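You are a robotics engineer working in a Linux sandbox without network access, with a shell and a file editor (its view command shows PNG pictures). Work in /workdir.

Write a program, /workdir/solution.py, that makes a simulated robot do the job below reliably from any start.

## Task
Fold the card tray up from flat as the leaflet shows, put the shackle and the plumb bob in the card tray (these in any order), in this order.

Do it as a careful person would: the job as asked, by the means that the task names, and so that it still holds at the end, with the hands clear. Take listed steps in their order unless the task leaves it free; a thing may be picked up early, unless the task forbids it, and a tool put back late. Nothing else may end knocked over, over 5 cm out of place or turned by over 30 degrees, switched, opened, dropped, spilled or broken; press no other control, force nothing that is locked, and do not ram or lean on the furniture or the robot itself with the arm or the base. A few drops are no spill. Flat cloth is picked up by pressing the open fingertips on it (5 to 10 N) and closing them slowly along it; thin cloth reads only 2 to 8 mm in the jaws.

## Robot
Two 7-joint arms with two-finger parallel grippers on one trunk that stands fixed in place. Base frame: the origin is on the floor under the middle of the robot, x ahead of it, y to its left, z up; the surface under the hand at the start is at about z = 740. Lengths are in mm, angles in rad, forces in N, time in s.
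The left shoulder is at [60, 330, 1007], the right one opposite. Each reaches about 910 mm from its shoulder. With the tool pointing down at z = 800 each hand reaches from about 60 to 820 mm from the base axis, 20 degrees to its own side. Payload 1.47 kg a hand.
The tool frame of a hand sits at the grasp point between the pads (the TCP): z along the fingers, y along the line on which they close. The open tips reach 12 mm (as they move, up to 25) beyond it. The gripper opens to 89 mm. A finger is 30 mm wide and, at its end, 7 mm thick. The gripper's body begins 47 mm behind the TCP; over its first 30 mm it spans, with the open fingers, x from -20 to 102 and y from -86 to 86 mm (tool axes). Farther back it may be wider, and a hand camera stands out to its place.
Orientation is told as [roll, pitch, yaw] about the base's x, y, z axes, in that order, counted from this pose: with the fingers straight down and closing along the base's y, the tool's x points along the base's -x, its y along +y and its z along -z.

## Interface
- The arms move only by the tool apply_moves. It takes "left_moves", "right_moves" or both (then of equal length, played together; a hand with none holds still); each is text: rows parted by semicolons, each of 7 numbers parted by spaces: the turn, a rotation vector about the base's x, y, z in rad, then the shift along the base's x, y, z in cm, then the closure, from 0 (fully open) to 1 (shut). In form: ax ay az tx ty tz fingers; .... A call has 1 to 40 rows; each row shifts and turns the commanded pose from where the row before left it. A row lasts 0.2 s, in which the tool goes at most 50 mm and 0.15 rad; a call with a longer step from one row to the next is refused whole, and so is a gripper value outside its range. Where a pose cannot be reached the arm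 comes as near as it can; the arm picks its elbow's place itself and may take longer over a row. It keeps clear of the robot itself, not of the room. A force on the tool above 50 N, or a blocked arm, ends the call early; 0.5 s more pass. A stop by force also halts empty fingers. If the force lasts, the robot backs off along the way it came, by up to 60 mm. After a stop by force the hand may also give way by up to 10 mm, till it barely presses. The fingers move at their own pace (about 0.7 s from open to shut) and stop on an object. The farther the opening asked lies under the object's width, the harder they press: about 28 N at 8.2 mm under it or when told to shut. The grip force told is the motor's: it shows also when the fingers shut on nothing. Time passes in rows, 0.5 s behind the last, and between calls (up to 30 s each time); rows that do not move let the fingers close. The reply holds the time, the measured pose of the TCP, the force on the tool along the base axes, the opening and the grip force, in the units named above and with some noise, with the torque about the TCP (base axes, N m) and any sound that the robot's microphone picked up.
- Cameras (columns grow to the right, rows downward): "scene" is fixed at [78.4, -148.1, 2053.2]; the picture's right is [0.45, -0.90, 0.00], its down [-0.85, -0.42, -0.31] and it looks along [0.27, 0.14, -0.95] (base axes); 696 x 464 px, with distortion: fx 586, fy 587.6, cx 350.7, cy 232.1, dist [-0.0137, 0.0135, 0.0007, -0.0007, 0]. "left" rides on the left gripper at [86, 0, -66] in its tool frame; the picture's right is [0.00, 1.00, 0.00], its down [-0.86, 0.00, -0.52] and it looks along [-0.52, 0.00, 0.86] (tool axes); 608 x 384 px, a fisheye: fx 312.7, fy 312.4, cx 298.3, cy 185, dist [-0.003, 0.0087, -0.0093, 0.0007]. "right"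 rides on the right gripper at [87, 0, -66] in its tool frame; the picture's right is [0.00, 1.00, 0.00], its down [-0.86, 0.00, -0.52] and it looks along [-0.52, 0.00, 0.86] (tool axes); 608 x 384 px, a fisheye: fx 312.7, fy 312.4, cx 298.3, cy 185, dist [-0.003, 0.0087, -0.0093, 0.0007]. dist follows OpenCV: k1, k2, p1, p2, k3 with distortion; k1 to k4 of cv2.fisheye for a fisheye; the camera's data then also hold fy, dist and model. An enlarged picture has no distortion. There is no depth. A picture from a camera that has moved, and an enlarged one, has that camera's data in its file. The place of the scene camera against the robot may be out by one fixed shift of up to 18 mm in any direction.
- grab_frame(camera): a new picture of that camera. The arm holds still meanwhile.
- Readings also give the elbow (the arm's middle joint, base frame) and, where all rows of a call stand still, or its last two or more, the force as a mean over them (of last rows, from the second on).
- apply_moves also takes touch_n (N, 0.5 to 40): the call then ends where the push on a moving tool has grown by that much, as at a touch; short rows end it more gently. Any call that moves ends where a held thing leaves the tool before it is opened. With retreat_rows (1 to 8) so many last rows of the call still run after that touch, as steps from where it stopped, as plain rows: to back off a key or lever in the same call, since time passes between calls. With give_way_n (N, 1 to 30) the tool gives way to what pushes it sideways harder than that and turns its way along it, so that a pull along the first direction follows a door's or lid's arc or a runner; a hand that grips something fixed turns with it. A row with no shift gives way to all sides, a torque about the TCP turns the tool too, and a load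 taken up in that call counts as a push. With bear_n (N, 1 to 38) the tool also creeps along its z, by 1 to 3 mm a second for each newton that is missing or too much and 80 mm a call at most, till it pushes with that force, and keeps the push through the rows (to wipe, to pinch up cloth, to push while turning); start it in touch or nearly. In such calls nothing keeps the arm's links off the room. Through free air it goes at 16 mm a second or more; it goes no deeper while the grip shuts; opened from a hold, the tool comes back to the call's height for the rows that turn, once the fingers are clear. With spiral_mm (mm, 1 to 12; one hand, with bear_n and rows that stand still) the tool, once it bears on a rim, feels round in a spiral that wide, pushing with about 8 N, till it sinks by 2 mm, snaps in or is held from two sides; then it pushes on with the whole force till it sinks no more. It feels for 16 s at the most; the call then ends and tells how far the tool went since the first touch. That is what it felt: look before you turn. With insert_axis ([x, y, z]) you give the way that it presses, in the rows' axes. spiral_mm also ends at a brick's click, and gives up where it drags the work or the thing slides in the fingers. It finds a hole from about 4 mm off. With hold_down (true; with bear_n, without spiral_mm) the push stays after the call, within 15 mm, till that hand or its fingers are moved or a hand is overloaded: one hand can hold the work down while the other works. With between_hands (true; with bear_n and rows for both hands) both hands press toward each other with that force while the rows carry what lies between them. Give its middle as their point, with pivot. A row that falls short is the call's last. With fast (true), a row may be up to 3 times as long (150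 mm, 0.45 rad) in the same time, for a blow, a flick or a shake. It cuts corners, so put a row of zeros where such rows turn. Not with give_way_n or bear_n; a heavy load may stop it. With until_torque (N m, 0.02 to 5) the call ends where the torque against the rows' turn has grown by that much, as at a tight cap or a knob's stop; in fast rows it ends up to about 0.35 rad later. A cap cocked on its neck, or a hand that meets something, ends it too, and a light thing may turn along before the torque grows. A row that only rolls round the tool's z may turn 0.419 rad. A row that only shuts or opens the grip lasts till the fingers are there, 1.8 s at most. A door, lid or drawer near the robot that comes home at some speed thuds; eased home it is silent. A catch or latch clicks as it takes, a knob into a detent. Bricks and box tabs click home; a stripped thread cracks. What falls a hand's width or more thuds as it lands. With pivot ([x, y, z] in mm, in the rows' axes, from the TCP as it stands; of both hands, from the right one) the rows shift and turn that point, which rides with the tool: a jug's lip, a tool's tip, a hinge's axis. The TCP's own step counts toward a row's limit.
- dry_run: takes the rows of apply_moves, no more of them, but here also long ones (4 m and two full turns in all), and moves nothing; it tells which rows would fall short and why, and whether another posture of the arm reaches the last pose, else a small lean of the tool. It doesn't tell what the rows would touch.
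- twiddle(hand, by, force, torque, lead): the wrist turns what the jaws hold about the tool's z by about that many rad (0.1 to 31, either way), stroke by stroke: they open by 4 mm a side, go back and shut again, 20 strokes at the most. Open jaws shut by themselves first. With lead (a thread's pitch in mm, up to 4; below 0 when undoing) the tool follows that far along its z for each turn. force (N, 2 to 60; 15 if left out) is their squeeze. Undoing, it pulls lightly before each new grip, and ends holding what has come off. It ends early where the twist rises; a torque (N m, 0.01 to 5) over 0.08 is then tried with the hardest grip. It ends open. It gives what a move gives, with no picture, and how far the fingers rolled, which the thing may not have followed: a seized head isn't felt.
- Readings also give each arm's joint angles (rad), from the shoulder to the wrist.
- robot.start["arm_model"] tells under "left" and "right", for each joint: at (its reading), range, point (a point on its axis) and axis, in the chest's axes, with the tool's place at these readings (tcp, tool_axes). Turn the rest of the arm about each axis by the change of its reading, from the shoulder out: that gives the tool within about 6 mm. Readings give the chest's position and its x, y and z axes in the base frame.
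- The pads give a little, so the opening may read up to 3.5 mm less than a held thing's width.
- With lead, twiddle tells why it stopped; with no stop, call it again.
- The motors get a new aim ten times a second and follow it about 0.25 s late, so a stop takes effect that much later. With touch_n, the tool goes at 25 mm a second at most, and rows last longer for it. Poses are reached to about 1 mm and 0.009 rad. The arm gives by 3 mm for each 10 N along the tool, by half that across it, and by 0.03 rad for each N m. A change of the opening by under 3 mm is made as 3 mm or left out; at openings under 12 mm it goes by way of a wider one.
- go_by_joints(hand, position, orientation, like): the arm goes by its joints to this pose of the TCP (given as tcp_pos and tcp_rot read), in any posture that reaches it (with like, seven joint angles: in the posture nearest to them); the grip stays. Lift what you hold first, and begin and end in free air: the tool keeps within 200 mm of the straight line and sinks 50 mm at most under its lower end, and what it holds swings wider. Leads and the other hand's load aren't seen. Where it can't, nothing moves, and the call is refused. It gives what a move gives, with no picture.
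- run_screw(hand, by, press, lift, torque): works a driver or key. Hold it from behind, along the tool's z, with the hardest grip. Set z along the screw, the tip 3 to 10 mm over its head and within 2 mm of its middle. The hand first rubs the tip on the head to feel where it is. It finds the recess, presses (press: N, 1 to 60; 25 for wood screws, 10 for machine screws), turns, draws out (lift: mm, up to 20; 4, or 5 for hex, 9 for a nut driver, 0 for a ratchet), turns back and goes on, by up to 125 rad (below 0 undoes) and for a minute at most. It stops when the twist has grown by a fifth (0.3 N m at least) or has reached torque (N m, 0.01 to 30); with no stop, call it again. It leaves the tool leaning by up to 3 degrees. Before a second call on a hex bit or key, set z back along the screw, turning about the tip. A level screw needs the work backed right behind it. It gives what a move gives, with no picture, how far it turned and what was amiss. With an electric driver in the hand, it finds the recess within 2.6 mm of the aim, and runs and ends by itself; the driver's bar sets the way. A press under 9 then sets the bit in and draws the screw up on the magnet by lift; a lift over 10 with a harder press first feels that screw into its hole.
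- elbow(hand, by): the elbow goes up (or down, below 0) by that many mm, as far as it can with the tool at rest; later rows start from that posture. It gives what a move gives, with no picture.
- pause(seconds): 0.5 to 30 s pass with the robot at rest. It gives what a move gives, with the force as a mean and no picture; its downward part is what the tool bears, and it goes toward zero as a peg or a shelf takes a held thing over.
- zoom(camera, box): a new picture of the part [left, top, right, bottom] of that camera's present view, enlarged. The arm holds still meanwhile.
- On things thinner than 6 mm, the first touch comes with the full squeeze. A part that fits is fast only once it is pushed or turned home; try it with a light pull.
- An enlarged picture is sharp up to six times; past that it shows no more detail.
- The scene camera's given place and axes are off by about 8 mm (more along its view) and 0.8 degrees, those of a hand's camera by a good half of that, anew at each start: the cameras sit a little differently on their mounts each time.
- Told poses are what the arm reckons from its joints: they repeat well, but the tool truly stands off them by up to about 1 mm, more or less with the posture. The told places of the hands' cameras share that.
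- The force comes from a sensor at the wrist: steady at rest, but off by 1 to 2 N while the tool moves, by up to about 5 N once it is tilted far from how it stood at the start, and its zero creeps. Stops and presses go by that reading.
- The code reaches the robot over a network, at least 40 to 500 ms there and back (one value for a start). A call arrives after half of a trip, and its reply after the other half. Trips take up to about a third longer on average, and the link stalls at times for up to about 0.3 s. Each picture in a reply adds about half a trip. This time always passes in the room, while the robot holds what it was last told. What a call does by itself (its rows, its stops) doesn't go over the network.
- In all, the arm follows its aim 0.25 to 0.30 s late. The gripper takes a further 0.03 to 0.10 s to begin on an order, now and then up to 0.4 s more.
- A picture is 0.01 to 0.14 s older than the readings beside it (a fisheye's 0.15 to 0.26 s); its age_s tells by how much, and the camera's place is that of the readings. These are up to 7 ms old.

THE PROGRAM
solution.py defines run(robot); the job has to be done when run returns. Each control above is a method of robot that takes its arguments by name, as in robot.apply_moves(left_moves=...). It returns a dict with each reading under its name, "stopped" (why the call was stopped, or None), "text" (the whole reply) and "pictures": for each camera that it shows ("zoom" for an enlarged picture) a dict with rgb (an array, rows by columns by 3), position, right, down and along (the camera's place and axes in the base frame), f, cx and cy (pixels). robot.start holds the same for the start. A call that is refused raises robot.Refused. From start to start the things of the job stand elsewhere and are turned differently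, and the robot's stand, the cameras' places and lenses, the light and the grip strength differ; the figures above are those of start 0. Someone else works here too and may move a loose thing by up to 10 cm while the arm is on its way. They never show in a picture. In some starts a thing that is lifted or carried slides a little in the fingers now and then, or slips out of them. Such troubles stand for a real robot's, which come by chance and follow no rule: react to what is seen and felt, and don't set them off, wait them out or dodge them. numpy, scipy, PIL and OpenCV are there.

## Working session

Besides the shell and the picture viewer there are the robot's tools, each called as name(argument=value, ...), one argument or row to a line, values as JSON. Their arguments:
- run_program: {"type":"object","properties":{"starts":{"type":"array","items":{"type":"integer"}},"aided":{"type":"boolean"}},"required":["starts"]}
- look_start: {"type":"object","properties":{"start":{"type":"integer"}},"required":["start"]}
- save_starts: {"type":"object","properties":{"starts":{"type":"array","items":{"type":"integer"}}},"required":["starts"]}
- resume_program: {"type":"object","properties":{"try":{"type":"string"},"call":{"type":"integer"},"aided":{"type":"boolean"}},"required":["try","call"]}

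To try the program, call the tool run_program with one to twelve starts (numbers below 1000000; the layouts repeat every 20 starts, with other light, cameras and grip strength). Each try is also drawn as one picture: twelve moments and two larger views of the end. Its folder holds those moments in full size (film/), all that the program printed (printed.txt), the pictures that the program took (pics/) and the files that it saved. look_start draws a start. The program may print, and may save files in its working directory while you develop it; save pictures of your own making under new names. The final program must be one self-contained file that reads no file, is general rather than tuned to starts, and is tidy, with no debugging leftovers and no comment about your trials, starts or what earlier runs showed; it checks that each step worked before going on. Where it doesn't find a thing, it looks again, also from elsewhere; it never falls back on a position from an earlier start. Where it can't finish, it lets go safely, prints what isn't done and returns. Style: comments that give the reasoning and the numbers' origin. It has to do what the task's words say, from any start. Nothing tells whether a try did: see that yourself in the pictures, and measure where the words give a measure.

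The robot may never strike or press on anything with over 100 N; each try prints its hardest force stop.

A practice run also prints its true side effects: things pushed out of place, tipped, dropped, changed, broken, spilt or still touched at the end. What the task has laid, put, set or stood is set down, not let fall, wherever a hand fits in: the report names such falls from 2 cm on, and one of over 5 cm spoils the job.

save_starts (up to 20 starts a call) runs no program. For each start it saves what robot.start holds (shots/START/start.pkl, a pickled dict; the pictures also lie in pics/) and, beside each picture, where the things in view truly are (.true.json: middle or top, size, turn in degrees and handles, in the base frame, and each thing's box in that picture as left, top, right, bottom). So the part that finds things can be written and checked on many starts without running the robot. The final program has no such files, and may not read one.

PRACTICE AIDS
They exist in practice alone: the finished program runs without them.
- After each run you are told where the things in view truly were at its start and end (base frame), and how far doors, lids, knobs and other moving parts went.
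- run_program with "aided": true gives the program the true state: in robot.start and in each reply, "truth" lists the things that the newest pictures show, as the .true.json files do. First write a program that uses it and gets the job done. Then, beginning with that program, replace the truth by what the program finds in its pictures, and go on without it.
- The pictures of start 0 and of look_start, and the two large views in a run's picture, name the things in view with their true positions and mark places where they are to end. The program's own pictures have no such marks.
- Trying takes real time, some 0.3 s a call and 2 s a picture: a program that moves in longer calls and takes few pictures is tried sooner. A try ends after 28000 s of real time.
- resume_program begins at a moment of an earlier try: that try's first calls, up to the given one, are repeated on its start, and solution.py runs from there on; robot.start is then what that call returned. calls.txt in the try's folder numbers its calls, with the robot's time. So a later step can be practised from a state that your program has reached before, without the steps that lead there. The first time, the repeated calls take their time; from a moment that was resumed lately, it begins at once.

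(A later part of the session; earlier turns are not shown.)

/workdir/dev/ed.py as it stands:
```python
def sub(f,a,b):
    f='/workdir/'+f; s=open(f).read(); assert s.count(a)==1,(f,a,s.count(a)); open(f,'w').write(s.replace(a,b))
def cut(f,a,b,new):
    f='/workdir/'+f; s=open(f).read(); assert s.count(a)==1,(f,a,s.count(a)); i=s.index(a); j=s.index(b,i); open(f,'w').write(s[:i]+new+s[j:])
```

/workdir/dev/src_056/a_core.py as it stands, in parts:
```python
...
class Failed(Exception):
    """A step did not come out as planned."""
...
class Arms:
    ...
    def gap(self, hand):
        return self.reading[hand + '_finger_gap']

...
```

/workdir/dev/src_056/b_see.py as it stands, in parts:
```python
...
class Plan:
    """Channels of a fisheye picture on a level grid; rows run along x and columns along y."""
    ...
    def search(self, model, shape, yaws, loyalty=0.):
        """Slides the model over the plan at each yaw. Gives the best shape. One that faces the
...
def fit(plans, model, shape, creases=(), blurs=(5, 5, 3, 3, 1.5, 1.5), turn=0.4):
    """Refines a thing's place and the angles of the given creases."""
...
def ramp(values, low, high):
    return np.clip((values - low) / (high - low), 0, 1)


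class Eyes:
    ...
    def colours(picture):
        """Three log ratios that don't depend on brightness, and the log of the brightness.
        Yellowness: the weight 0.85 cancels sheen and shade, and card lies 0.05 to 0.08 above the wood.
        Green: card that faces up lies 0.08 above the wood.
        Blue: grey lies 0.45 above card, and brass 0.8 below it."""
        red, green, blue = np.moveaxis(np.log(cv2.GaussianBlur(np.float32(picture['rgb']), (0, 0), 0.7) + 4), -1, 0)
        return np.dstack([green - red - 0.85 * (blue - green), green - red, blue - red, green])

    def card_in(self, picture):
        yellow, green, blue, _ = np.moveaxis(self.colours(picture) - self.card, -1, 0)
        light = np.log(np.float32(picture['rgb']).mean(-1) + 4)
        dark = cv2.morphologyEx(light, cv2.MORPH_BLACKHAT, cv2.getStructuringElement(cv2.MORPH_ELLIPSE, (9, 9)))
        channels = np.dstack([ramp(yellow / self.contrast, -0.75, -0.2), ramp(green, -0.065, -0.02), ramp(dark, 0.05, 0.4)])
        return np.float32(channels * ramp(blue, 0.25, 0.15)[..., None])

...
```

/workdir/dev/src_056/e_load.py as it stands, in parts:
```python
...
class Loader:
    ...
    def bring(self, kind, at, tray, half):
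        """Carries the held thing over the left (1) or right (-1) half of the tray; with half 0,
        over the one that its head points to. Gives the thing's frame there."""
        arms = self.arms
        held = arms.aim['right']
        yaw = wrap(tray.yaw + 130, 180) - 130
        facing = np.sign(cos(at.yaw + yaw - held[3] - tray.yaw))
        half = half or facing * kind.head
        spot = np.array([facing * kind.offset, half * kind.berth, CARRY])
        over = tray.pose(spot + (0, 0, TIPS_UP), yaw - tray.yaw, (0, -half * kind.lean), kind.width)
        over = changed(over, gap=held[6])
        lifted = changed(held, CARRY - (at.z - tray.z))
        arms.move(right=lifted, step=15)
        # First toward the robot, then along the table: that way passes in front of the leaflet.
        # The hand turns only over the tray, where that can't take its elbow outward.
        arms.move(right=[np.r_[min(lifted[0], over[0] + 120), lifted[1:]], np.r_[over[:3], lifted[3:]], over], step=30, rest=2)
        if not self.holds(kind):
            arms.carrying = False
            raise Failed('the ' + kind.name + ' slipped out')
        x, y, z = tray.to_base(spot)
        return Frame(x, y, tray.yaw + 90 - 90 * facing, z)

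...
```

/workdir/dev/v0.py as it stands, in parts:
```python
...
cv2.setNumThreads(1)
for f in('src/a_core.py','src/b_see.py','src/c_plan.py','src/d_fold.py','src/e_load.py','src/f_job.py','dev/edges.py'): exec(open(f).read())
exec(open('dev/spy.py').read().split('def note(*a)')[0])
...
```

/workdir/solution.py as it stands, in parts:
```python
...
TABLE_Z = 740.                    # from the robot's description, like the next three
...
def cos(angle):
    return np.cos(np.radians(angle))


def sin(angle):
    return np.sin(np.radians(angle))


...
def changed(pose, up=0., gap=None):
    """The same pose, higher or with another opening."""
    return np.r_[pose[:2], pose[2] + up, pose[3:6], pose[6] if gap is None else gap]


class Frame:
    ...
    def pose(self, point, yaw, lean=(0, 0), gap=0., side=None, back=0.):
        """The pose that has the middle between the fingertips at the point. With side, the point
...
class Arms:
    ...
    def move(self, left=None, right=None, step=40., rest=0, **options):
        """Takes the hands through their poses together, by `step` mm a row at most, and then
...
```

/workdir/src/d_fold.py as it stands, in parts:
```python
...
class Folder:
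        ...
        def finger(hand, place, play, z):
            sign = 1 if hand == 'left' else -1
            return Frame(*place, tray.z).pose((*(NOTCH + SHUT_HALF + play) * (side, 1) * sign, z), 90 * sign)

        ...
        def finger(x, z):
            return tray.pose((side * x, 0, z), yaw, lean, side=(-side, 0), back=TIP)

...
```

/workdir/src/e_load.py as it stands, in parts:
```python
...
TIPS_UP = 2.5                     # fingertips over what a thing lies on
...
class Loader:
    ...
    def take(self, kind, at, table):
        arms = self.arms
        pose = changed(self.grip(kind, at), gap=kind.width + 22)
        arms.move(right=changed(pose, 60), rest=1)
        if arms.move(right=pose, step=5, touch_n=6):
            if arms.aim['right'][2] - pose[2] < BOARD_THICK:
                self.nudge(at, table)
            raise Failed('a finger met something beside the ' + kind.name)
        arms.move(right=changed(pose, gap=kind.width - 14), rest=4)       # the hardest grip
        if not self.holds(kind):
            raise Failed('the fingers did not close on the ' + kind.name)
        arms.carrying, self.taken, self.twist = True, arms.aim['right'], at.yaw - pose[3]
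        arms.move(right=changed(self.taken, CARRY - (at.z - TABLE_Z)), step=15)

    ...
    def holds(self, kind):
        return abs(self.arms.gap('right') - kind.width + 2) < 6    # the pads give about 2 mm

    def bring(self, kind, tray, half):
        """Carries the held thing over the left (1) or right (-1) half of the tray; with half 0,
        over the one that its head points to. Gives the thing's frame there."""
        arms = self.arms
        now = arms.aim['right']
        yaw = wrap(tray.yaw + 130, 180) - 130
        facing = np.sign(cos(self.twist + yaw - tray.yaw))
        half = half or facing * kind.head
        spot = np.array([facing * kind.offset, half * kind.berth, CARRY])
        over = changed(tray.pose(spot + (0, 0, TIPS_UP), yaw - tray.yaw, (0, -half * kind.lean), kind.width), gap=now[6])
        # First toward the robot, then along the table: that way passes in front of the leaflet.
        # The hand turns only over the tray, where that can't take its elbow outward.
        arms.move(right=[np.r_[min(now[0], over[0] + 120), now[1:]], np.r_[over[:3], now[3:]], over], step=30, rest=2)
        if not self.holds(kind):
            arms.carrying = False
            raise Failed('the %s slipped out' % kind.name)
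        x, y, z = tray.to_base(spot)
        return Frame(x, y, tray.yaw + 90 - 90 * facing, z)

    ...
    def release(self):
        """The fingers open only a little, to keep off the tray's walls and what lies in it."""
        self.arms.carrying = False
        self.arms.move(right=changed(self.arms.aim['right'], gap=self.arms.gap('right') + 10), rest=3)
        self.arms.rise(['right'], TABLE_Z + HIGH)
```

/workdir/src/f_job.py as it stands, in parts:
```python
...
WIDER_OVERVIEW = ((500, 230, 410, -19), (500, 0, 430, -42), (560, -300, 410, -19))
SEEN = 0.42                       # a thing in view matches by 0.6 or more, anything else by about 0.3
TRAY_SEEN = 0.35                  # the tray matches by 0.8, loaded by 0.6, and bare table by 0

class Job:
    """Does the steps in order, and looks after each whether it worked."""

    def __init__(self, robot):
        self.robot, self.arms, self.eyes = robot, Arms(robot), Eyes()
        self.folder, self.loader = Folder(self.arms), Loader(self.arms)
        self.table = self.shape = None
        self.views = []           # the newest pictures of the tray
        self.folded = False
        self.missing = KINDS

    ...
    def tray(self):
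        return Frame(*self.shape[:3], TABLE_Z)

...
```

```bash
cd /workdir; cat > /tmp/e.py <<'E'
exec(open('dev/ed.py').read())
f='src/e_load.py'
sub(f,'''        if not self.holds(kind):
            raise Failed('the fingers did not close on the ' + kind.name)
''','''        if not self.holds(kind):
            self.release()
            raise Failed('the fingers did not close on the ' + kind.name)
''')
sub(f,'''            arms.carrying = False
            raise Failed('the %s slipped out' % kind.name)
''','''            arms.carrying = arms.gap('right') > now[6] + 3        # something still keeps the fingers apart
            raise Failed('the %s slipped' % kind.name)
''')
E
python3 /tmp/e.py; cat src/e_load.py; ./mk src/a_core.py src/b_see.py src/c_plan.py src/d_fold.py src/e_load.py src/f_job.py; python3 - <<'E'
import ast,re,collections
s=open('/workdir/solution.py').read(); t=ast.parse(s)
names=set()
for n in ast.walk(t):
    if isinstance(n,(ast.FunctionDef,ast.ClassDef)): names.add(n.name)
    elif isinstance(n,ast.Name) and isinstance(n.ctx,ast.Store): names.add(n.id)
    elif isinstance(n,ast.Attribute) and isinstance(n.ctx,ast.Store): names.add(n.attr)
    elif isinstance(n,ast.arg): names.add(n.arg)
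    elif isinstance(n,ast.alias): names.add(n.name.split('.')[-1])
print([n for n in names if len(re.findall(r'\b'+n+r'\b',s))<2])
for f in ast.walk(t):
    if isinstance(f,ast.FunctionDef):
        st={n.id for n in ast.walk(f) if isinstance(n,ast.Name) and isinstance(n.ctx,ast.Store)}|{a.arg for a in f.args.args}
        ld={n.id for n in ast.walk(f) if isinstance(n,ast.Name) and isinstance(n.ctx,ast.Load)}
        if st-ld-{'_','self'}: print(f.name,st-ld)
print(max(map(len,s.split('\n'))),len(s.split('\n')), [i+1 for i,l in enumerate(s.split('\n')) if len(l)>120])
E
```

```text
# ---------------------------------------------------------------------------------------------
# Loading

# Each thing lies across the tray, whose inside is 110 by 158 mm. width: between the pads;
# offset: from the thing's middle to its frame; head: the side that its pin's head stands out to;
# berth: how far from the tray's middle it goes; lean: of the hand, away from the end wall.
Kind = collections.namedtuple('Kind', 'name faces brass width offset head berth lean')
KINDS = (Kind('shackle', shackle_faces, False, 45, 0, -1, 21, 0),
         Kind('plumb bob', bob_faces, True, 28, 5, 1, 38, 8))
TIPS_UP = 2.5                     # fingertips over what a thing lies on
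CARRY = 85.                       # a carried thing clears the walls by 33 mm, enough if it tilts in the grip


class Loader:
    """Takes a thing with the right hand and sets it down in the tray."""

    def __init__(self, arms):
        self.arms = arms
        self.taken = None         # the pose in which the held thing was gripped
        self.twist = 0.           # and its yaw, counted from the hand's

    @staticmethod
    def grip(kind, at):
        """The pose that holds a thing across its middle. Of the two yaws that do so, this one is
        farther from the ends of the wrist's range."""
        return at.pose((0, 0, TIPS_UP), wrap(at.yaw + 130, 180) - 130 - at.yaw, gap=kind.width)

    def hover(self, kind, at):
        """Comes to where the hand's camera has the thing in the middle of its picture."""
        pose = changed(self.grip(kind, at), 75, OPEN)
        self.arms.fly('right', changed(pose, 60))
        self.arms.travel(right=pose)

    def take(self, kind, at, table):
        arms = self.arms
        pose = changed(self.grip(kind, at), gap=kind.width + 22)
        arms.move(right=changed(pose, 60), rest=1)
        if arms.move(right=pose, step=5, touch_n=6):
            if arms.aim['right'][2] - pose[2] < BOARD_THICK:
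                self.nudge(at, table)
            raise Failed('a finger met something beside the ' + kind.name)
        arms.move(right=changed(pose, gap=kind.width - 14), rest=4)       # the hardest grip
        if not self.holds(kind):
            self.release()
            raise Failed('the fingers did not close on the ' + kind.name)
        arms.carrying, self.taken, self.twist = True, arms.aim['right'], at.yaw - pose[3]
        arms.move(right=changed(self.taken, CARRY - (at.z - TABLE_Z)), step=15)

    def nudge(self, at, table):
        """With a finger on the board's rim the grip would be too high to hold. Just over the rim,
        that finger closes the 11 mm to the thing and pushes it 25 mm clear."""
        shift = max((0, 36), (0, -36), key=lambda point: table.off_board(np.r_[at.xy, at.yaw], [point]))
        pose = changed(self.arms.aim['right'], 2)
        self.arms.move(right=[pose, pose + np.r_[spin(shift, at.yaw), np.zeros(5)]], step=5, rest=1)

    def holds(self, kind):
        return abs(self.arms.gap('right') - kind.width + 2) < 6    # the pads give about 2 mm

    def bring(self, kind, tray, half):
        """Carries the held thing over the left (1) or right (-1) half of the tray; with half 0,
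        over the one that its head points to. Gives the thing's frame there."""
        arms = self.arms
        now = arms.aim['right']
        yaw = wrap(tray.yaw + 130, 180) - 130
        facing = np.sign(cos(self.twist + yaw - tray.yaw))
        half = half or facing * kind.head
        spot = np.array([facing * kind.offset, half * kind.berth, CARRY])
        over = changed(tray.pose(spot + (0, 0, TIPS_UP), yaw - tray.yaw, (0, -half * kind.lean), kind.width), gap=now[6])
        # First toward the robot, then along the table: that way passes in front of the leaflet.
        # The hand turns only over the tray, where that can't take its elbow outward.
        arms.move(right=[np.r_[min(now[0], over[0] + 120), now[1:]], np.r_[over[:3], now[3:]], over], step=30, rest=2)
        if not self.holds(kind):
            arms.carrying = arms.gap('right') > now[6] + 3        # something still keeps the fingers apart
            raise Failed('the %s slipped' % kind.name)
        x, y, z = tray.to_base(spot)
        return Frame(x, y, tray.yaw + 90 - 90 * facing, z)

    def lower(self, depth):
        """Lowers the held thing till it touches. Gives how much higher than expected that is."""
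        over = self.arms.aim['right']
        self.arms.move(right=changed(over, -6 - depth), step=4, touch_n=3)
        return self.arms.aim['right'][2] - (over[2] - depth)

    def set_down(self, shift):
        """Shifts the thing that hangs over the tray, and lets go of it only on the tray's floor."""
        self.arms.move(right=self.arms.aim['right'] + np.r_[shift, np.zeros(5)], step=10)
        if self.lower(CARRY - CARD) > 15:         # the other thing is 22 mm high, a wall 49
            raise Failed("something is in the way over the tray's floor")
        self.release()

    def put_back(self):
        """Sets the held thing down where it was taken from, which is known to be free."""
        over = changed(self.taken, CARRY)
        self.arms.rise(['right'], over[2])
        now = self.arms.aim['right']
        self.arms.move(right=[np.r_[now[:3], over[3:]], np.r_[min(now[0], over[0]), over[1:]], over], step=30, rest=2)
        self.lower(CARRY)
        self.release()

    def release(self):
        """The fingers open only a little, to keep off the tray's walls and what lies in it."""
        self.arms.carrying = False
        self.arms.move(right=changed(self.arms.aim['right'], gap=self.arms.gap('right') + 10), rest=3)
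        self.arms.rise(['right'], TABLE_Z + HIGH)


['numpy']
127 1414 [337, 531, 541, 545, 557, 559, 593, 758, 962, 1112, 1156, 1410]
```

```bash
cd /workdir; awk 'length>120{print FILENAME":"FNR": "$0}' src/*.py
```

```text
src/b_see.py:49:         up, inward = x * side * cos(shape[index]) + z * sin(shape[index]), z * cos(shape[index]) - x * side * sin(shape[index])
src/b_see.py:243:         channels = np.dstack([ramp(yellow / self.contrast, -0.75, -0.2), ramp(green, -0.065, -0.02), ramp(dark, 0.05, 0.4)])
src/b_see.py:253:         return np.float32(np.dstack([ramp(blue, 0.25, 0.12), ramp(blue, 0.12, 0.25)]) * ramp(light, -1.4, -1)[..., None])
src/b_see.py:257:         plans = [Plan(picture, channels_in(picture), self.mount, (500, 20), (400, 480), TABLE_Z, 3) for picture in pictures]
src/b_see.py:269:         self.card = np.percentile(colours.seen[middle], 25, axis=0) + (0.075, 0.085, 0.09, 0.4)    # most of that is wood
src/b_see.py:271:         blank = fit([card], self.tray_model, card.search(self.tray_model, np.zeros(15), range(-90, 90, 5)), blurs=(6, 4, 4))
src/b_see.py:305:         plans = [Plan(picture, self.card_in(picture), self.mount, shape[:2], half, TABLE_Z, step) for picture in pictures]
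src/c_plan.py:104:             common = (np.minimum(room, 0) ** 2).sum((0, 2, 3)) / 3 + np.linalg.norm(np.diff(ways, axis=1), axis=-1).sum(1)
src/d_fold.py:200:         self.arms.move(right=[finger(*at) for at in ((80, 58, 15), (95, 58, 22), (135, 55, 24), (150, 75, 28))], step=10)
src/e_load.py:68:         over = changed(tray.pose(spot + (0, 0, TIPS_UP), yaw - tray.yaw, (0, -half * kind.lean), kind.width), gap=now[6])
src/f_job.py:6: OVERVIEW = ((520, -160, 430, -35), (540, -160, 410, -19), (480, 0, 390, -10), (540, 150, 410, -19), (520, 150, 430, -35))
src/f_job.py:260:         left = ['the tray is not folded'] * (not job.folded) + ['the %s is not in it' % kind.name for kind in job.missing]
```

```bash
cd /workdir; cat > /tmp/e.py <<'E'
exec(open('dev/ed.py').read())
f='src/b_see.py'
sub(f,'''        up, inward = x * side * cos(shape[index]) + z * sin(shape[index]), z * cos(shape[index]) - x * side * sin(shape[index])
''','''        up = x * side * cos(shape[index]) + z * sin(shape[index])
        inward = z * cos(shape[index]) - x * side * sin(shape[index])
''')
sub(f,'''        channels = np.dstack([ramp(yellow / self.contrast, -0.75, -0.2), ramp(green, -0.065, -0.02), ramp(dark, 0.05, 0.4)])
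''','''        channels = np.dstack([ramp(yellow / self.contrast, -0.75, -0.2), ramp(green, -0.065, -0.02),
                              ramp(dark, 0.05, 0.4)])
''')
sub(f,'''        return np.float32(np.dstack([ramp(blue, 0.25, 0.12), ramp(blue, 0.12, 0.25)]) * ramp(light, -1.4, -1)[..., None])
''','''        channels = np.dstack([ramp(blue, 0.25, 0.12), ramp(blue, 0.12, 0.25)])
        return np.float32(channels * ramp(light, -1.4, -1)[..., None])
''')
sub(f,'''        plans = [Plan(picture, channels_in(picture), self.mount, (500, 20), (400, 480), TABLE_Z, 3) for picture in pictures]
''','''        plans = [Plan(picture, channels_in(picture), self.mount, (500, 20), (400, 480), TABLE_Z, 3)
                 for picture in pictures]
''')
sub(f,'''        self.card = np.percentile(colours.seen[middle], 25, axis=0) + (0.075, 0.085, 0.09, 0.4)    # most of that is wood
''','''        # Most of the table's middle is wood, so this is a first guess at the card's colour.
        self.card = np.percentile(colours.seen[middle], 25, axis=0) + (0.075, 0.085, 0.09, 0.4)
''')
sub(f,'''        blank = fit([card], self.tray_model, card.search(self.tray_model, np.zeros(15), range(-90, 90, 5)), blurs=(6, 4, 4))
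''','''        blank = card.search(self.tray_model, np.zeros(15), range(-90, 90, 5))
        blank = fit([card], self.tray_model, blank, blurs=(6, 4, 4))
''')
sub(f,'''        plans = [Plan(picture, self.card_in(picture), self.mount, shape[:2], half, TABLE_Z, step) for picture in pictures]
''','''        plans = [Plan(picture, self.card_in(picture), self.mount, shape[:2], half, TABLE_Z, step)
                 for picture in pictures]
''')
sub('src/c_plan.py','''            common = (np.minimum(room, 0) ** 2).sum((0, 2, 3)) / 3 + np.linalg.norm(np.diff(ways, axis=1), axis=-1).sum(1)
''','''            length = np.linalg.norm(np.diff(ways, axis=1), axis=-1).sum(1)
            common = (np.minimum(room, 0) ** 2).sum((0, 2, 3)) / 3 + length
''')
sub('src/d_fold.py','''        self.arms.move(right=[finger(*at) for at in ((80, 58, 15), (95, 58, 22), (135, 55, 24), (150, 75, 28))], step=10)
''','''        back = ((80, 58, 15), (95, 58, 22), (135, 55, 24), (150, 75, 28))
        self.arms.move(right=[finger(*at) for at in back], step=10)
''')
f='src/e_load.py'
sub(f,'''        over = changed(tray.pose(spot + (0, 0, TIPS_UP), yaw - tray.yaw, (0, -half * kind.lean), kind.width), gap=now[6])
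''','''        over = tray.pose(spot + (0, 0, TIPS_UP), yaw - tray.yaw, (0, -half * kind.lean), kind.width)
        over = changed(over, gap=now[6])
''')
sub(f,'''and lets go of it only on the tray's floor."""''','''and lets go of it only down inside."""''')
sub(f,'''> 15:         # the other thing is 22 mm high, a wall 49
            raise Failed("something is in the way over the tray's floor")''','''> 30:         # the other thing is 24 mm high at most, a wall 49
            raise Failed("the thing came down on the tray's wall")''')
f='src/f_job.py'
sub(f,'''OVERVIEW = ((520, -160, 430, -35), (540, -160, 410, -19), (480, 0, 390, -10), (540, 150, 410, -19), (520, 150, 430, -35))
''','''OVERVIEW = ((520, -160, 430, -35), (540, -160, 410, -19), (480, 0, 390, -10),
            (540, 150, 410, -19), (520, 150, 430, -35))
''')
cut(f,'SEEN = 0.42','\n\nclass Job','''# A perfect match is 1 and bare table 0.
SEEN = 0.42                       # above the 0.3 that one metal thing shares with the other's outline
TRAY_SEEN = 0.35                  # shade, grain and the things inside may take half of the card away
''')
sub(f,'''        left = ['the tray is not folded'] * (not job.folded) + ['the %s is not in it' % kind.name for kind in job.missing]
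        print('Not done: %s (%s).' % (', '.join(left), error))
''','''        undone = ['the tray is not folded'] * (not job.folded)
        undone += ['the %s is not in the tray' % kind.name for kind in job.missing]
        print('Not done: %s (%s).' % (', '.join(undone), error))
''')
E
python3 /tmp/e.py; ./mkd; grep -n "^SEEN" -B3 -A6 solution.py | head -20
```

```text
1167-            (540, 150, 410, -19), (520, 150, 430, -35))
1168-WIDER_OVERVIEW = ((500, 230, 410, -19), (500, 0, 430, -42), (560, -300, 410, -19))
1169-# A perfect match is 1 and bare table 0.
1170:SEEN = 0.42                       # above the 0.3 that one metal thing shares with the other's outline
1171-TRAY_SEEN = 0.35                  # shade, grain and the things inside may take half of the card away
1172-
1173-
1174-class Job:
1175-    """Does the steps in order, and looks after each whether it worked."""
1176-
```

run_program(
  starts=[157,158,159,163,165,171],
)

```text
start 157: the program ran to its end; ended at 889 s after 442 calls; force stops 1, the hardest at 50 N; side effects: none; picture: runs/066_start157/film.png
truly, at the start (base frame, mm): card tray middle [453.0, 83.0, 741.0], turned -133.0 degrees; shackle middle [499.0, -233.0, 759.0], turned -125.0 degrees; card tray inside top [456.0, 80.0, 743.0], turned -133.0 degrees; plumb bob middle [409.0, -171.0, 761.0], turned -45.0 degrees; card tray front wall middle [394.0, 138.0, 741.0], turned to -0.0 degrees (shut 90.0, open 0.0); card tray left outer wall middle [530.0, 165.0, 741.0], turned to 0.0 degrees (shut 90.0, open 0.0); card tray back wall middle [512.0, 28.0, 741.0], turned to -0.0 degrees (shut 90.0, open 0.0); card tray left front ear middle [470.0, 217.0, 741.0], turned to -0.0 degrees (shut 90.0,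 open 0.0); card tray left wall top middle [548.0, 185.0, 741.0], turned to -0.0 degrees (shut 90.0, open 0.0); goods board middle [455.0, -202.0, 744.0], turned -125.0 degrees; card tray right outer wall middle [376.0, 0.0, 741.0], turned to 0.0 degrees (shut 90.0, open 0.0); card tray left back ear middle [586.0, 109.0, 741.0], turned to 0.0 degrees (shut 90.0, open 0.0); card tray right front ear middle [321.0, 57.0, 741.0], turned to -0.0 degrees (shut 90.0, open 0.0); card tray left inner wall middle [567.0, 205.0, 741.0], turned to -0.0 degrees (shut 90.0, open 0.0); card tray right wall top middle [358.0, -20.0, 741.0], turned to -0.0 degrees (shut 90.0, open 0.0); card tray right back ear middle [437.0, -51.0, 741.0], turned to -0.0 degrees (shut 90.0, open 0.0)
truly, at the end (base frame, mm): card tray middle [431.0, 150.0, 741.0], turned 94.0 degrees; shackle middle [432.0, 125.0, 752.0], turned -86.0 degrees; card tray inside top [427.0, 150.0, 743.0], turned 94.0 degrees; plumb bob middle [432.0, 190.0, 755.0], turned -177.0 degrees; card tray left wall top middle [437.0, 65.0, 789.0], turned to 92.2 degrees (shut 90.0, open 0.0); card tray left front ear middle [469.0, 67.0, 764.0], turned to 89.5 degrees (shut 90.0, open 0.0); card tray left outer wall middle [437.0, 62.0, 766.0], turned to 89.4 degrees (shut 90.0, open 0.0); card tray left inner wall middle [437.0, 69.0, 766.0], turned to 87.0 degrees (shut 90.0, open 0.0); card tray left back ear middle [405.0, 63.0, 764.0], turned to 89.5 degrees (shut 90.0, open 0.0); card tray front wall middle [488.0, 154.0, 766.0], turned to 89.4 degrees (shut 90.0, open 0.0); card tray back wall middle [375.0, 146.0, 766.0], turned to 89.4 degrees (shut 90.0, open 0.0); card tray right wall top middle [426.0, 235.0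, 789.0], turned to 90.1 degrees (shut 90.0, open 0.0); card tray right inner wall middle [426.0, 231.0, 766.0], turned to 89.0 degrees (shut 90.0, open 0.0); card tray right front ear middle [458.0, 237.0, 764.0], turned to 89.5 degrees (shut 90.0, open 0.0); card tray right outer wall middle [425.0, 238.0, 766.0], turned to 89.4 degrees (shut 90.0, open 0.0); card tray right back ear middle [393.0, 233.0, 764.0], turned to 89.5 degrees (shut 90.0, open 0.0)
truly, parts that move: card tray front wall turns from 90 (shut) to 0 (open) degrees: -0 at the start, -0 to 160.2 on the way, 89.4 at the end; card tray left outer wall turns from 90 (shut) to 0 (open) degrees: 0 at the start, -0.1 to 91.1 on the way, 89.4 at the end; card tray back wall turns from 90 (shut) to 0 (open) degrees: -0 at the start, -0 to 159.9 on the way, 89.4 at the end; card tray left front ear turns from 90 (shut) to 0 (open) degrees: -0 at the start, -77.1 to 155.9 on the way, 89.5 at the end; card tray left wall top turns from 90 (shut) to 0 (open) degrees: -0 at the start, -0 to 98.7 on the way, 92.2 at the end; card tray right outer wall turns from 90 (shut) to 0 (open) degrees: 0 at the start, -0.1 to 90.9 on the way, 89.4 at the end; card tray left back ear turns from 90 (shut) to 0 (open) degrees: 0 at the start, -76.2 to 158.7 on the way, 89.5 at the end; card tray right front ear turns from 90 (shut) to 0 (open) degrees: -0 at the start, -77.1 to 159.4 on the way, 89.5 at the end
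Broken off: stopped in row 20 (left hand): the force on the tool passed its limit at 50 N (the readings are from after the stop); the commanded pose is now the measured one

start 158: the program ran to its end; ended at 895 s after 452 calls; force stops 1, the hardest at 50 N; side effects: none; picture: runs/066_start158/film.png
truly, at the start (base frame, mm): card tray middle [467.0, 138.0, 741.0], turned 88.0 degrees; shackle middle [524.0, -168.0, 759.0], turned 103.0 degrees; card tray inside top [463.0, 139.0, 743.0], turned 88.0 degrees; plumb bob middle [630.0, -142.0, 761.0], turned -177.0 degrees; card tray back wall middle [386.0, 141.0, 741.0], turned to -0.0 degrees (shut 90.0, open 0.0); card tray right back ear middle [391.0, 250.0, 741.0], turned to -0.0 degrees (shut 90.0, open 0.0); card tray right outer wall middle [470.0, 251.0, 741.0], turned to 0.0 degrees (shut 90.0, open 0.0); card tray left inner wall middle [462.0, -28.0, 741.0], turned to -0.0 degrees (shut 90.0, open 0.0); goods board middle [576.0, -155.0, 744.0], turned 103.0 degrees; card tray right wall top middle [471.0, 278.0, 741.0], turned to -0.0 degrees (shut 90.0, open 0.0); card tray left wall top middle [462.0, -1.0, 741.0], turned to -0.0 degrees (shut 90.0, open 0.0); card tray right inner wall middle [472.0, 305.0, 741.0], turned to -0.0 degrees (shut 90.0, open 0.0); card tray front wall middle [548.0, 136.0, 741.0], turned to -0.0 degrees (shut 90.0, open 0.0); card tray right front ear middle [550.0, 245.0, 741.0], turned to -0.0 degrees (shut 90.0, open 0.0); card tray left outer wall middle [463.0, 26.0, 741.0], turned to 0.0 degrees (shut 90.0, open 0.0); card tray left back ear middle [384.0, 32.0, 741.0], turned to 0.0 degrees (shut 90.0, open 0.0)
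truly, at the end (base frame, mm): card tray middle [442.0, 150.0, 741.0], turned -86.0 degrees; shackle middle [444.0, 176.0, 752.0], turned 94.0 degrees; card tray inside top [446.0, 150.0, 743.0], turned -86.0 degrees; plumb bob middle [450.0, 111.0, 755.0], turned -176.0 degrees; card tray right wall top middle [448.0, 65.0, 789.0], turned to 92.3 degrees (shut 90.0, open 0.0); card tray right outer wall middle [448.0, 61.0, 766.0], turned to 89.4 degrees (shut 90.0, open 0.0); card tray right back ear middle [480.0, 67.0, 764.0], turned to 89.5 degrees (shut 90.0, open 0.0); card tray right inner wall middle [447.0, 68.0, 766.0], turned to 86.8 degrees (shut 90.0, open 0.0); card tray right front ear middle [415.0, 62.0, 764.0], turned to 89.5 degrees (shut 90.0, open 0.0); card tray back wall middle [498.0, 154.0, 766.0], turned to 89.4 degrees (shut 90.0, open 0.0); card tray front wall middle [385.0, 146.0, 766.0], turned to 89.4 degrees (shut 90.0, open 0.0); card tray left wall top middle [436.0, 235.0, 789.0], turned to 91.3 degrees (shut 90.0, open 0.0); card tray left inner wall middle [436.0, 231.0, 766.0], turned to 87.8 degrees (shut 90.0, open 0.0); card tray left back ear middle [468.0, 237.0, 764.0], turned to 89.5 degrees (shut 90.0, open 0.0); card tray left outer wall middle [435.0, 238.0, 766.0], turned to 89.4 degrees (shut 90.0, open 0.0); card tray left front ear middle [403.0, 232.0, 764.0], turned to 89.5 degrees (shut 90.0, open 0.0)
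truly, parts that move: card tray back wall turns from 90 (shut) to 0 (open) degrees: -0 at the start, -0 to 160 on the way, 89.4 at the end; card tray right back ear turns from 90 (shut) to 0 (open) degrees: -0 at the start, -76.9 to 154.3 on the way, 89.5 at the end; card tray right outer wall turns from 90 (shut) to 0 (open) degrees: 0 at the start, -0.1 to 90.8 on the way, 89.4 at the end; card tray left inner wall turns from 90 (shut) to 0 (open) degrees: -0 at the start, -0 to 101 on the way, 87.8 at the end; card tray right wall top turns from 90 (shut) to 0 (open) degrees: -0 at the start, -0 to 98.6 on the way, 92.3 at the end; card tray left wall top turns from 90 (shut) to 0 (open) degrees: -0 at the start, -0 to 99 on the way, 91.3 at the end; card tray right inner wall turns from 90 (shut) to 0 (open) degrees: -0 at the start, -0 to 109 on the way, 86.8 at the end; card tray front wall turns from 90 (shut) to 0 (open) degrees: -0 at the start, -0 to 160 on the way, 89.4 at the end
Broken off: stopped in row 5 (left hand): the force on the tool passed its limit at 50 N (the readings are from after the stop); the commanded pose is now the measured one

start 159: the program ran to its end; ended at 863 s after 460 calls; force stops 2, the hardest at 50 N; side effects: none; picture: runs/066_start159/film.png
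truly, at the start (base frame, mm): card tray middle [474.0, 128.0, 741.0], turned -117.0 degrees; shackle middle [383.0, -158.0, 759.0], turned 69.0 degrees; card tray inside top [478.0, 127.0, 743.0], turned -117.0 degrees; plumb bob middle [485.0, -197.0, 761.0], turned 149.0 degrees; card tray left outer wall middle [526.0, 228.0, 741.0], turned to 0.0 degrees (shut 90.0, open 0.0); card tray left wall top middle [538.0, 253.0, 741.0], turned to -0.0 degrees (shut 90.0, open 0.0); card tray left front ear middle [454.0, 262.0, 741.0], turned to -0.0 degrees (shut 90.0, open 0.0); card tray left inner wall middle [550.0, 277.0, 741.0], turned to -0.0 degrees (shut 90.0, open 0.0); card tray left back ear middle [595.0, 190.0, 741.0], turned to 0.0 degrees (shut 90.0, open 0.0); card tray front wall middle [403.0, 165.0, 741.0], turned to -0.0 degrees (shut 90.0, open 0.0); card tray back wall middle [546.0, 92.0, 741.0], turned to -0.0 degrees (shut 90.0, open 0.0); goods board middle [434.0, -177.0, 744.0], turned 69.0 degrees; leaflet middle [730.0, 240.0, 873.0], turned -94.0 degrees; card tray right outer wall middle [423.0, 28.0, 741.0], turned to 0.0 degrees (shut 90.0, open 0.0); card tray right front ear middle [354.0, 67.0, 741.0], turned to -0.0 degrees (shut 90.0, open 0.0); card tray right back ear middle [495.0, -5.0, 741.0], turned to -0.0 degrees (shut 90.0, open 0.0)
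truly, at the end (base frame, mm): card tray middle [425.0, 148.0, 741.0], turned 94.0 degrees; shackle middle [427.0, 174.0, 752.0], turned 94.0 degrees; card tray inside top [421.0, 147.0, 743.0], turned 94.0 degrees; plumb bob middle [432.0, 111.0, 755.0], turned -176.0 degrees; card tray left wall top middle [431.0, 63.0, 789.0], turned to 92.4 degrees (shut 90.0, open 0.0); card tray left front ear middle [463.0, 65.0, 764.0], turned to 89.5 degrees (shut 90.0, open 0.0); card tray left outer wall middle [431.0, 59.0, 766.0], turned to 89.4 degrees (shut 90.0, open 0.0); card tray left inner wall middle [430.0, 66.0, 766.0], turned to 86.7 degrees (shut 90.0, open 0.0); card tray left back ear middle [398.0, 61.0, 764.0], turned to 89.5 degrees (shut 90.0, open 0.0); card tray front wall middle [482.0, 151.0, 766.0], turned to 89.4 degrees (shut 90.0, open 0.0); card tray back wall middle [368.0, 144.0, 766.0], turned to 89.4 degrees (shut 90.0, open 0.0); card tray right wall top middle [420.0, 233.0, 789.0], turned to 90.9 degrees (shut 90.0, open 0.0); card tray right inner wall middle [420.0, 229.0, 766.0], turned to 88.3 degrees (shut 90.0, open 0.0); card tray right front ear middle [452.0, 235.0, 764.0], turned to 89.5 degrees (shut 90.0, open 0.0); card tray right outer wall middle [419.0, 236.0, 766.0], turned to 89.4 degrees (shut 90.0, open 0.0); card tray right back ear middle [387.0, 231.0, 764.0], turned to 89.5 degrees (shut 90.0, open 0.0)
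truly, parts that move: card tray left outer wall turns from 90 (shut) to 0 (open) degrees: 0 at the start, -0.1 to 91.1 on the way, 89.4 at the end; card tray left wall top turns from 90 (shut) to 0 (open) degrees: -0 at the start, -0 to 98.6 on the way, 92.4 at the end; card tray left front ear turns from 90 (shut) to 0 (open) degrees: -0 at the start, -76.9 to 155.9 on the way, 89.5 at the end; card tray left inner wall turns from 90 (shut) to 0 (open) degrees: -0 at the start, -0 to 106.8 on the way, 86.7 at the end; card tray left back ear turns from 90 (shut) to 0 (open) degrees: 0 at the start, -74.7 to 155.7 on the way, 89.5 at the end; card tray front wall turns from 90 (shut) to 0 (open) degrees: -0 at the start, -0 to 159.9 on the way, 89.4 at the end; card tray back wall turns from 90 (shut) to 0 (open) degrees: -0 at the start, -0 to 159.4 on the way, 89.4 at the end; card tray right outer wall turns from 90 (shut) to 0 (open) degrees: 0 at the start, -0.1 to 91.2 on the way, 89.4 at the end
Broken off: stopped in row 20 (left hand): the force on the tool passed its limit at 50 N (the readings are from after the stop); the commanded pose is now the measured one
Broken off: stopped in row 20 (left hand): the force on the tool passed its limit at 50 N (the readings are from after the stop); the commanded pose is now the measured one

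start 163: the program ran to its end; ended at 858 s after 440 calls; force stops 0; side effects: none; picture: runs/066_start163/film.png
truly, at the start (base frame, mm): card tray middle [572.0, 41.0, 741.0], turned -109.0 degrees; shackle middle [612.0, -278.0, 759.0], turned 88.0 degrees; card tray inside top [576.0, 40.0, 743.0], turned -109.0 degrees; plumb bob middle [721.0, -282.0, 761.0], turned 168.0 degrees; card tray front wall middle [496.0, 68.0, 741.0], turned to -0.0 degrees (shut 90.0, open 0.0); card tray right front ear middle [461.0, -36.0, 741.0], turned to -0.0 degrees (shut 90.0, open 0.0); card tray left front ear middle [534.0, 171.0, 741.0], turned to -0.0 degrees (shut 90.0, open 0.0); card tray right outer wall middle [534.0, -65.0, 741.0], turned to 0.0 degrees (shut 90.0, open 0.0); card tray left outer wall middle [609.0, 147.0, 741.0], turned to 0.0 degrees (shut 90.0, open 0.0); card tray right wall top middle [525.0, -91.0, 741.0], turned to -0.0 degrees (shut 90.0, open 0.0); card tray left wall top middle [618.0, 173.0, 741.0], turned to -0.0 degrees (shut 90.0, open 0.0); card tray back wall middle [648.0, 14.0, 741.0], turned to -0.0 degrees (shut 90.0, open 0.0); card tray right inner wall middle [516.0, -116.0, 741.0], turned to -0.0 degrees (shut 90.0, open 0.0); card tray left inner wall middle [627.0, 198.0, 741.0], turned to -0.0 degrees (shut 90.0, open 0.0); card tray right back ear middle [610.0, -89.0, 741.0], turned to -0.0 degrees (shut 90.0, open 0.0); card tray left back ear middle [683.0, 118.0, 741.0], turned to 0.0 degrees (shut 90.0, open 0.0)
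truly, at the end (base frame, mm): card tray middle [471.0, 137.0, 741.0], turned 93.0 degrees; shackle middle [473.0, 162.0, 752.0], turned 93.0 degrees; card tray inside top [467.0, 137.0, 743.0], turned 93.0 degrees; plumb bob middle [477.0, 100.0, 755.0], turned -177.0 degrees; card tray left wall top middle [476.0, 52.0, 789.0], turned to 92.4 degrees (shut 90.0, open 0.0); card tray left front ear middle [508.0, 54.0, 764.0], turned to 89.5 degrees (shut 90.0, open 0.0); card tray left outer wall middle [476.0, 49.0, 766.0], turned to 89.4 degrees (shut 90.0, open 0.0); card tray left inner wall middle [475.0, 56.0, 766.0], turned to 86.7 degrees (shut 90.0, open 0.0); card tray left back ear middle [444.0, 50.0, 764.0], turned to 89.5 degrees (shut 90.0, open 0.0); card tray front wall middle [527.0, 140.0, 766.0], turned to 89.4 degrees (shut 90.0, open 0.0); card tray back wall middle [414.0, 134.0, 766.0], turned to 89.4 degrees (shut 90.0, open 0.0); card tray right wall top middle [466.0, 222.0, 789.0], turned to 91.0 degrees (shut 90.0, open 0.0); card tray right inner wall middle [466.0, 218.0, 766.0], turned to 88.1 degrees (shut 90.0, open 0.0); card tray right front ear middle [498.0, 224.0, 764.0], turned to 89.5 degrees (shut 90.0, open 0.0); card tray right outer wall middle [465.0, 225.0, 766.0], turned to 89.4 degrees (shut 90.0, open 0.0); card tray right back ear middle [433.0, 220.0, 764.0], turned to 89.5 degrees (shut 90.0, open 0.0)
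truly, parts that move: card tray front wall turns from 90 (shut) to 0 (open) degrees: -0 at the start, -0 to 160.2 on the way, 89.4 at the end; card tray right front ear turns from 90 (shut) to 0 (open) degrees: -0 at the start, -77 to 155.4 on the way, 89.5 at the end; card tray left front ear turns from 90 (shut) to 0 (open) degrees: -0 at the start, -77 to 155.9 on the way, 89.5 at the end; card tray right outer wall turns from 90 (shut) to 0 (open) degrees: 0 at the start, -0.1 to 91 on the way, 89.4 at the end; card tray left outer wall turns from 90 (shut) to 0 (open) degrees: 0 at the start, -0.1 to 90.7 on the way, 89.4 at the end; card tray right wall top turns from 90 (shut) to 0 (open) degrees: -0 at the start, -0 to 98.4 on the way, 91 at the end; card tray left wall top turns from 90 (shut) to 0 (open) degrees: -0 at the start, -0 to 98.5 on the way, 92.4 at the end; card tray back wall turns from 90 (shut) to 0 (open) degrees: -0 at the start, -0 to 160 on the way, 89.4 at the end

start 165: the program ran to its end; ended at 827 s after 440 calls; force stops 0; side effects: none; picture: runs/066_start165/film.png
truly, at the start (base frame, mm): card tray middle [394.0, 151.0, 741.0], turned 176.0 degrees; shackle middle [430.0, -142.0, 759.0], turned -87.0 degrees; card tray inside top [393.0, 147.0, 743.0], turned 176.0 degrees; plumb bob middle [321.0, -148.0, 761.0], turned -7.0 degrees; goods board middle [376.0, -145.0, 744.0], turned -87.0 degrees; card tray front wall middle [399.0, 232.0, 741.0], turned to -0.0 degrees (shut 90.0, open 0.0); card tray left front ear middle [508.0, 222.0, 741.0], turned to -0.0 degrees (shut 90.0, open 0.0); card tray left outer wall middle [506.0, 143.0, 741.0], turned to 0.0 degrees (shut 90.0, open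 0.0); card tray left wall top middle [533.0, 141.0, 741.0], turned to -0.0 degrees (shut 90.0, open 0.0); card tray back wall middle [388.0, 71.0, 741.0], turned to -0.0 degrees (shut 90.0, open 0.0); card tray left back ear middle [497.0, 64.0, 741.0], turned to 0.0 degrees (shut 90.0, open 0.0); card tray right front ear middle [290.0, 238.0, 741.0], turned to -0.0 degrees (shut 90.0, open 0.0); card tray left inner wall middle [560.0, 139.0, 741.0], turned to -0.0 degrees (shut 90.0, open 0.0); card tray right outer wall middle [281.0, 159.0, 741.0], turned to -0.0 degrees (shut 90.0, open 0.0); card tray right wall top middle [254.0, 161.0, 741.0], turned to -0.0 degrees (shut 90.0, open 0.0); card tray right back ear middle [279.0, 80.0, 741.0], turned to -0.0 degrees (shut 90.0, open 0.0)
truly, at the end (base frame, mm): card tray middle [437.0, 163.0, 741.0], turned 94.0 degrees; shackle middle [440.0, 138.0, 752.0], turned -86.0 degrees; card tray inside top [433.0, 162.0, 743.0], turned 94.0 degrees; plumb bob middle [436.0, 201.0, 755.0], turned 3.0 degrees; card tray left wall top middle [442.0, 78.0, 789.0], turned to 92.4 degrees (shut 90.0, open 0.0); card tray left front ear middle [474.0, 80.0, 764.0], turned to 89.5 degrees (shut 90.0, open 0.0); card tray left outer wall middle [442.0, 74.0, 766.0], turned to 89.4 degrees (shut 90.0, open 0.0); card tray left inner wall middle [442.0, 82.0, 766.0], turned to 86.7 degrees (shut 90.0, open 0.0); card tray left back ear middle [410.0, 76.0, 764.0], turned to 89.5 degrees (shut 90.0, open 0.0); card tray front wall middle [493.0, 167.0, 766.0], turned to 89.4 degrees (shut 90.0, open 0.0); card tray back wall middle [380.0, 159.0, 766.0], turned to 89.4 degrees (shut 90.0, open 0.0); card tray right wall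 top middle [431.0, 248.0, 789.0], turned to 90.8 degrees (shut 90.0, open 0.0); card tray right inner wall middle [431.0, 244.0, 766.0], turned to 88.4 degrees (shut 90.0, open 0.0); card tray right front ear middle [463.0, 250.0, 764.0], turned to 89.5 degrees (shut 90.0, open 0.0); card tray right outer wall middle [431.0, 251.0, 766.0], turned to 89.4 degrees (shut 90.0, open 0.0); card tray right back ear middle [399.0, 246.0, 764.0], turned to 89.5 degrees (shut 90.0, open 0.0)
truly, parts that move: card tray front wall turns from 90 (shut) to 0 (open) degrees: -0 at the start, -0 to 160.3 on the way, 89.4 at the end; card tray left front ear turns from 90 (shut) to 0 (open) degrees: -0 at the start, -77.5 to 155.4 on the way, 89.5 at the end; card tray left outer wall turns from 90 (shut) to 0 (open) degrees: 0 at the start, -0.1 to 91.1 on the way, 89.4 at the end; card tray left wall top turns from 90 (shut) to 0 (open) degrees: -0 at the start, -0.1 to 98.4 on the way, 92.4 at the end; card tray back wall turns from 90 (shut) to 0 (open) degrees: -0 at the start, -0.3 to 160 on the way, 89.4 at the end; card tray left back ear turns from 90 (shut) to 0 (open) degrees: 0 at the start, -76.4 to 157.9 on the way, 89.5 at the end; card tray right front ear turns from 90 (shut) to 0 (open) degrees: -0 at the start, -77.5 to 160.5 on the way, 89.5 at the end; card tray left inner wall turns from 90 (shut) to 0 (open) degrees: -0 at the start, -0 to 110.1 on the way, 86.7 at the end

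start 171: the program ran to its end; ended at 842 s after 432 calls; force stops 0; side effects: none; picture: runs/066_start171/film.png
truly, at the start (base frame, mm): card tray middle [330.0, 248.0, 741.0], turned -115.0 degrees; shackle middle [445.0, -152.0, 759.0], turned -43.0 degrees; card tray inside top [333.0, 246.0, 743.0], turned -115.0 degrees; plumb bob middle [371.0, -232.0, 761.0], turned 37.0 degrees; goods board middle [409.0, -192.0, 744.0], turned -43.0 degrees; card tray right back ear middle [355.0, 115.0, 741.0], turned to -0.0 degrees (shut 90.0, open 0.0); card tray back wall middle [403.0, 213.0, 741.0], turned to -0.0 degrees (shut 90.0, open 0.0); card tray left back ear middle [448.0, 313.0, 741.0], turned to 0.0 degrees (shut 90.0, open 0.0); card tray left outer wall middle [377.0, 349.0, 741.0], turned to 0.0 degrees (shut 90.0, open 0.0); card tray left wall top middle [389.0, 374.0, 741.0], turned to -0.0 degrees (shut 90.0, open 0.0); leaflet middle [637.0, 274.0, 873.0], turned -103.0 degrees; card tray front wall middle [256.0, 282.0, 741.0], turned to -0.0 degrees (shut 90.0, open 0.0); card tray right inner wall middle [259.0, 97.0, 741.0], turned to -0.0 degrees (shut 90.0, open 0.0); card tray left inner wall middle [400.0, 399.0, 741.0], turned to -0.0 degrees (shut 90.0, open 0.0); card tray right wall top middle [270.0, 121.0, 741.0], turned to -0.0 degrees (shut 90.0, open 0.0); card tray left front ear middle [304.0, 380.0, 741.0], turned to -0.0 degrees (shut 90.0, open 0.0)
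truly, at the end (base frame, mm): card tray middle [304.0, 187.0, 741.0], turned 86.0 degrees; shackle middle [306.0, 162.0, 752.0], turned -94.0 degrees; card tray inside top [300.0, 187.0, 743.0], turned 86.0 degrees; plumb bob middle [307.0, 224.0, 755.0], turned -4.0 degrees; card tray left wall top middle [297.0, 102.0, 789.0], turned to 92.4 degrees (shut 90.0, open 0.0); card tray left front ear middle [330.0, 100.0, 764.0], turned to 89.5 degrees (shut 90.0, open 0.0); card tray left outer wall middle [297.0, 99.0, 766.0], turned to 89.4 degrees (shut 90.0, open 0.0); card tray left inner wall middle [298.0, 106.0, 766.0], turned to 86.7 degrees (shut 90.0, open 0.0); card tray left back ear middle [265.0, 105.0, 764.0], turned to 89.5 degrees (shut 90.0, open 0.0); card tray front wall middle [360.0, 183.0, 766.0], turned to 89.4 degrees (shut 90.0, open 0.0); card tray back wall middle [247.0, 191.0, 766.0], turned to 89.4 degrees (shut 90.0, open 0.0); card tray right wall top middle [310.0, 272.0, 789.0], turned to 90.8 degrees (shut 90.0, open 0.0); card tray right inner wall middle [310.0, 268.0, 766.0], turned to 88.4 degrees (shut 90.0, open 0.0); card tray right front ear middle [343.0, 269.0, 764.0], turned to 89.5 degrees (shut 90.0, open 0.0); card tray right outer wall middle [311.0, 275.0, 766.0], turned to 89.4 degrees (shut 90.0, open 0.0); card tray right back ear middle [278.0, 274.0, 764.0], turned to 89.5 degrees (shut 90.0, open 0.0)
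truly, parts that move: card tray right back ear turns from 90 (shut) to 0 (open) degrees: -0 at the start, -76.4 to 157.4 on the way, 89.5 at the end; card tray back wall turns from 90 (shut) to 0 (open) degrees: -0 at the start, -0 to 159.9 on the way, 89.4 at the end; card tray left back ear turns from 90 (shut) to 0 (open) degrees: 0 at the start, -76.4 to 158.4 on the way, 89.5 at the end; card tray left outer wall turns from 90 (shut) to 0 (open) degrees: 0 at the start, -0.1 to 91.3 on the way, 89.4 at the end; card tray left wall top turns from 90 (shut) to 0 (open) degrees: -0 at the start, -0 to 93.7 on the way, 92.4 at the end; card tray front wall turns from 90 (shut) to 0 (open) degrees: -0 at the start, -0 to 159.7 on the way, 89.4 at the end; card tray right inner wall turns from 90 (shut) to 0 (open) degrees: -0 at the start, -0 to 109.1 on the way, 88.4 at the end; card tray left inner wall turns from 90 (shut) to 0 (open) degrees: -0 at the start, -0 to 109.2 on the way, 86.7 at the end
```

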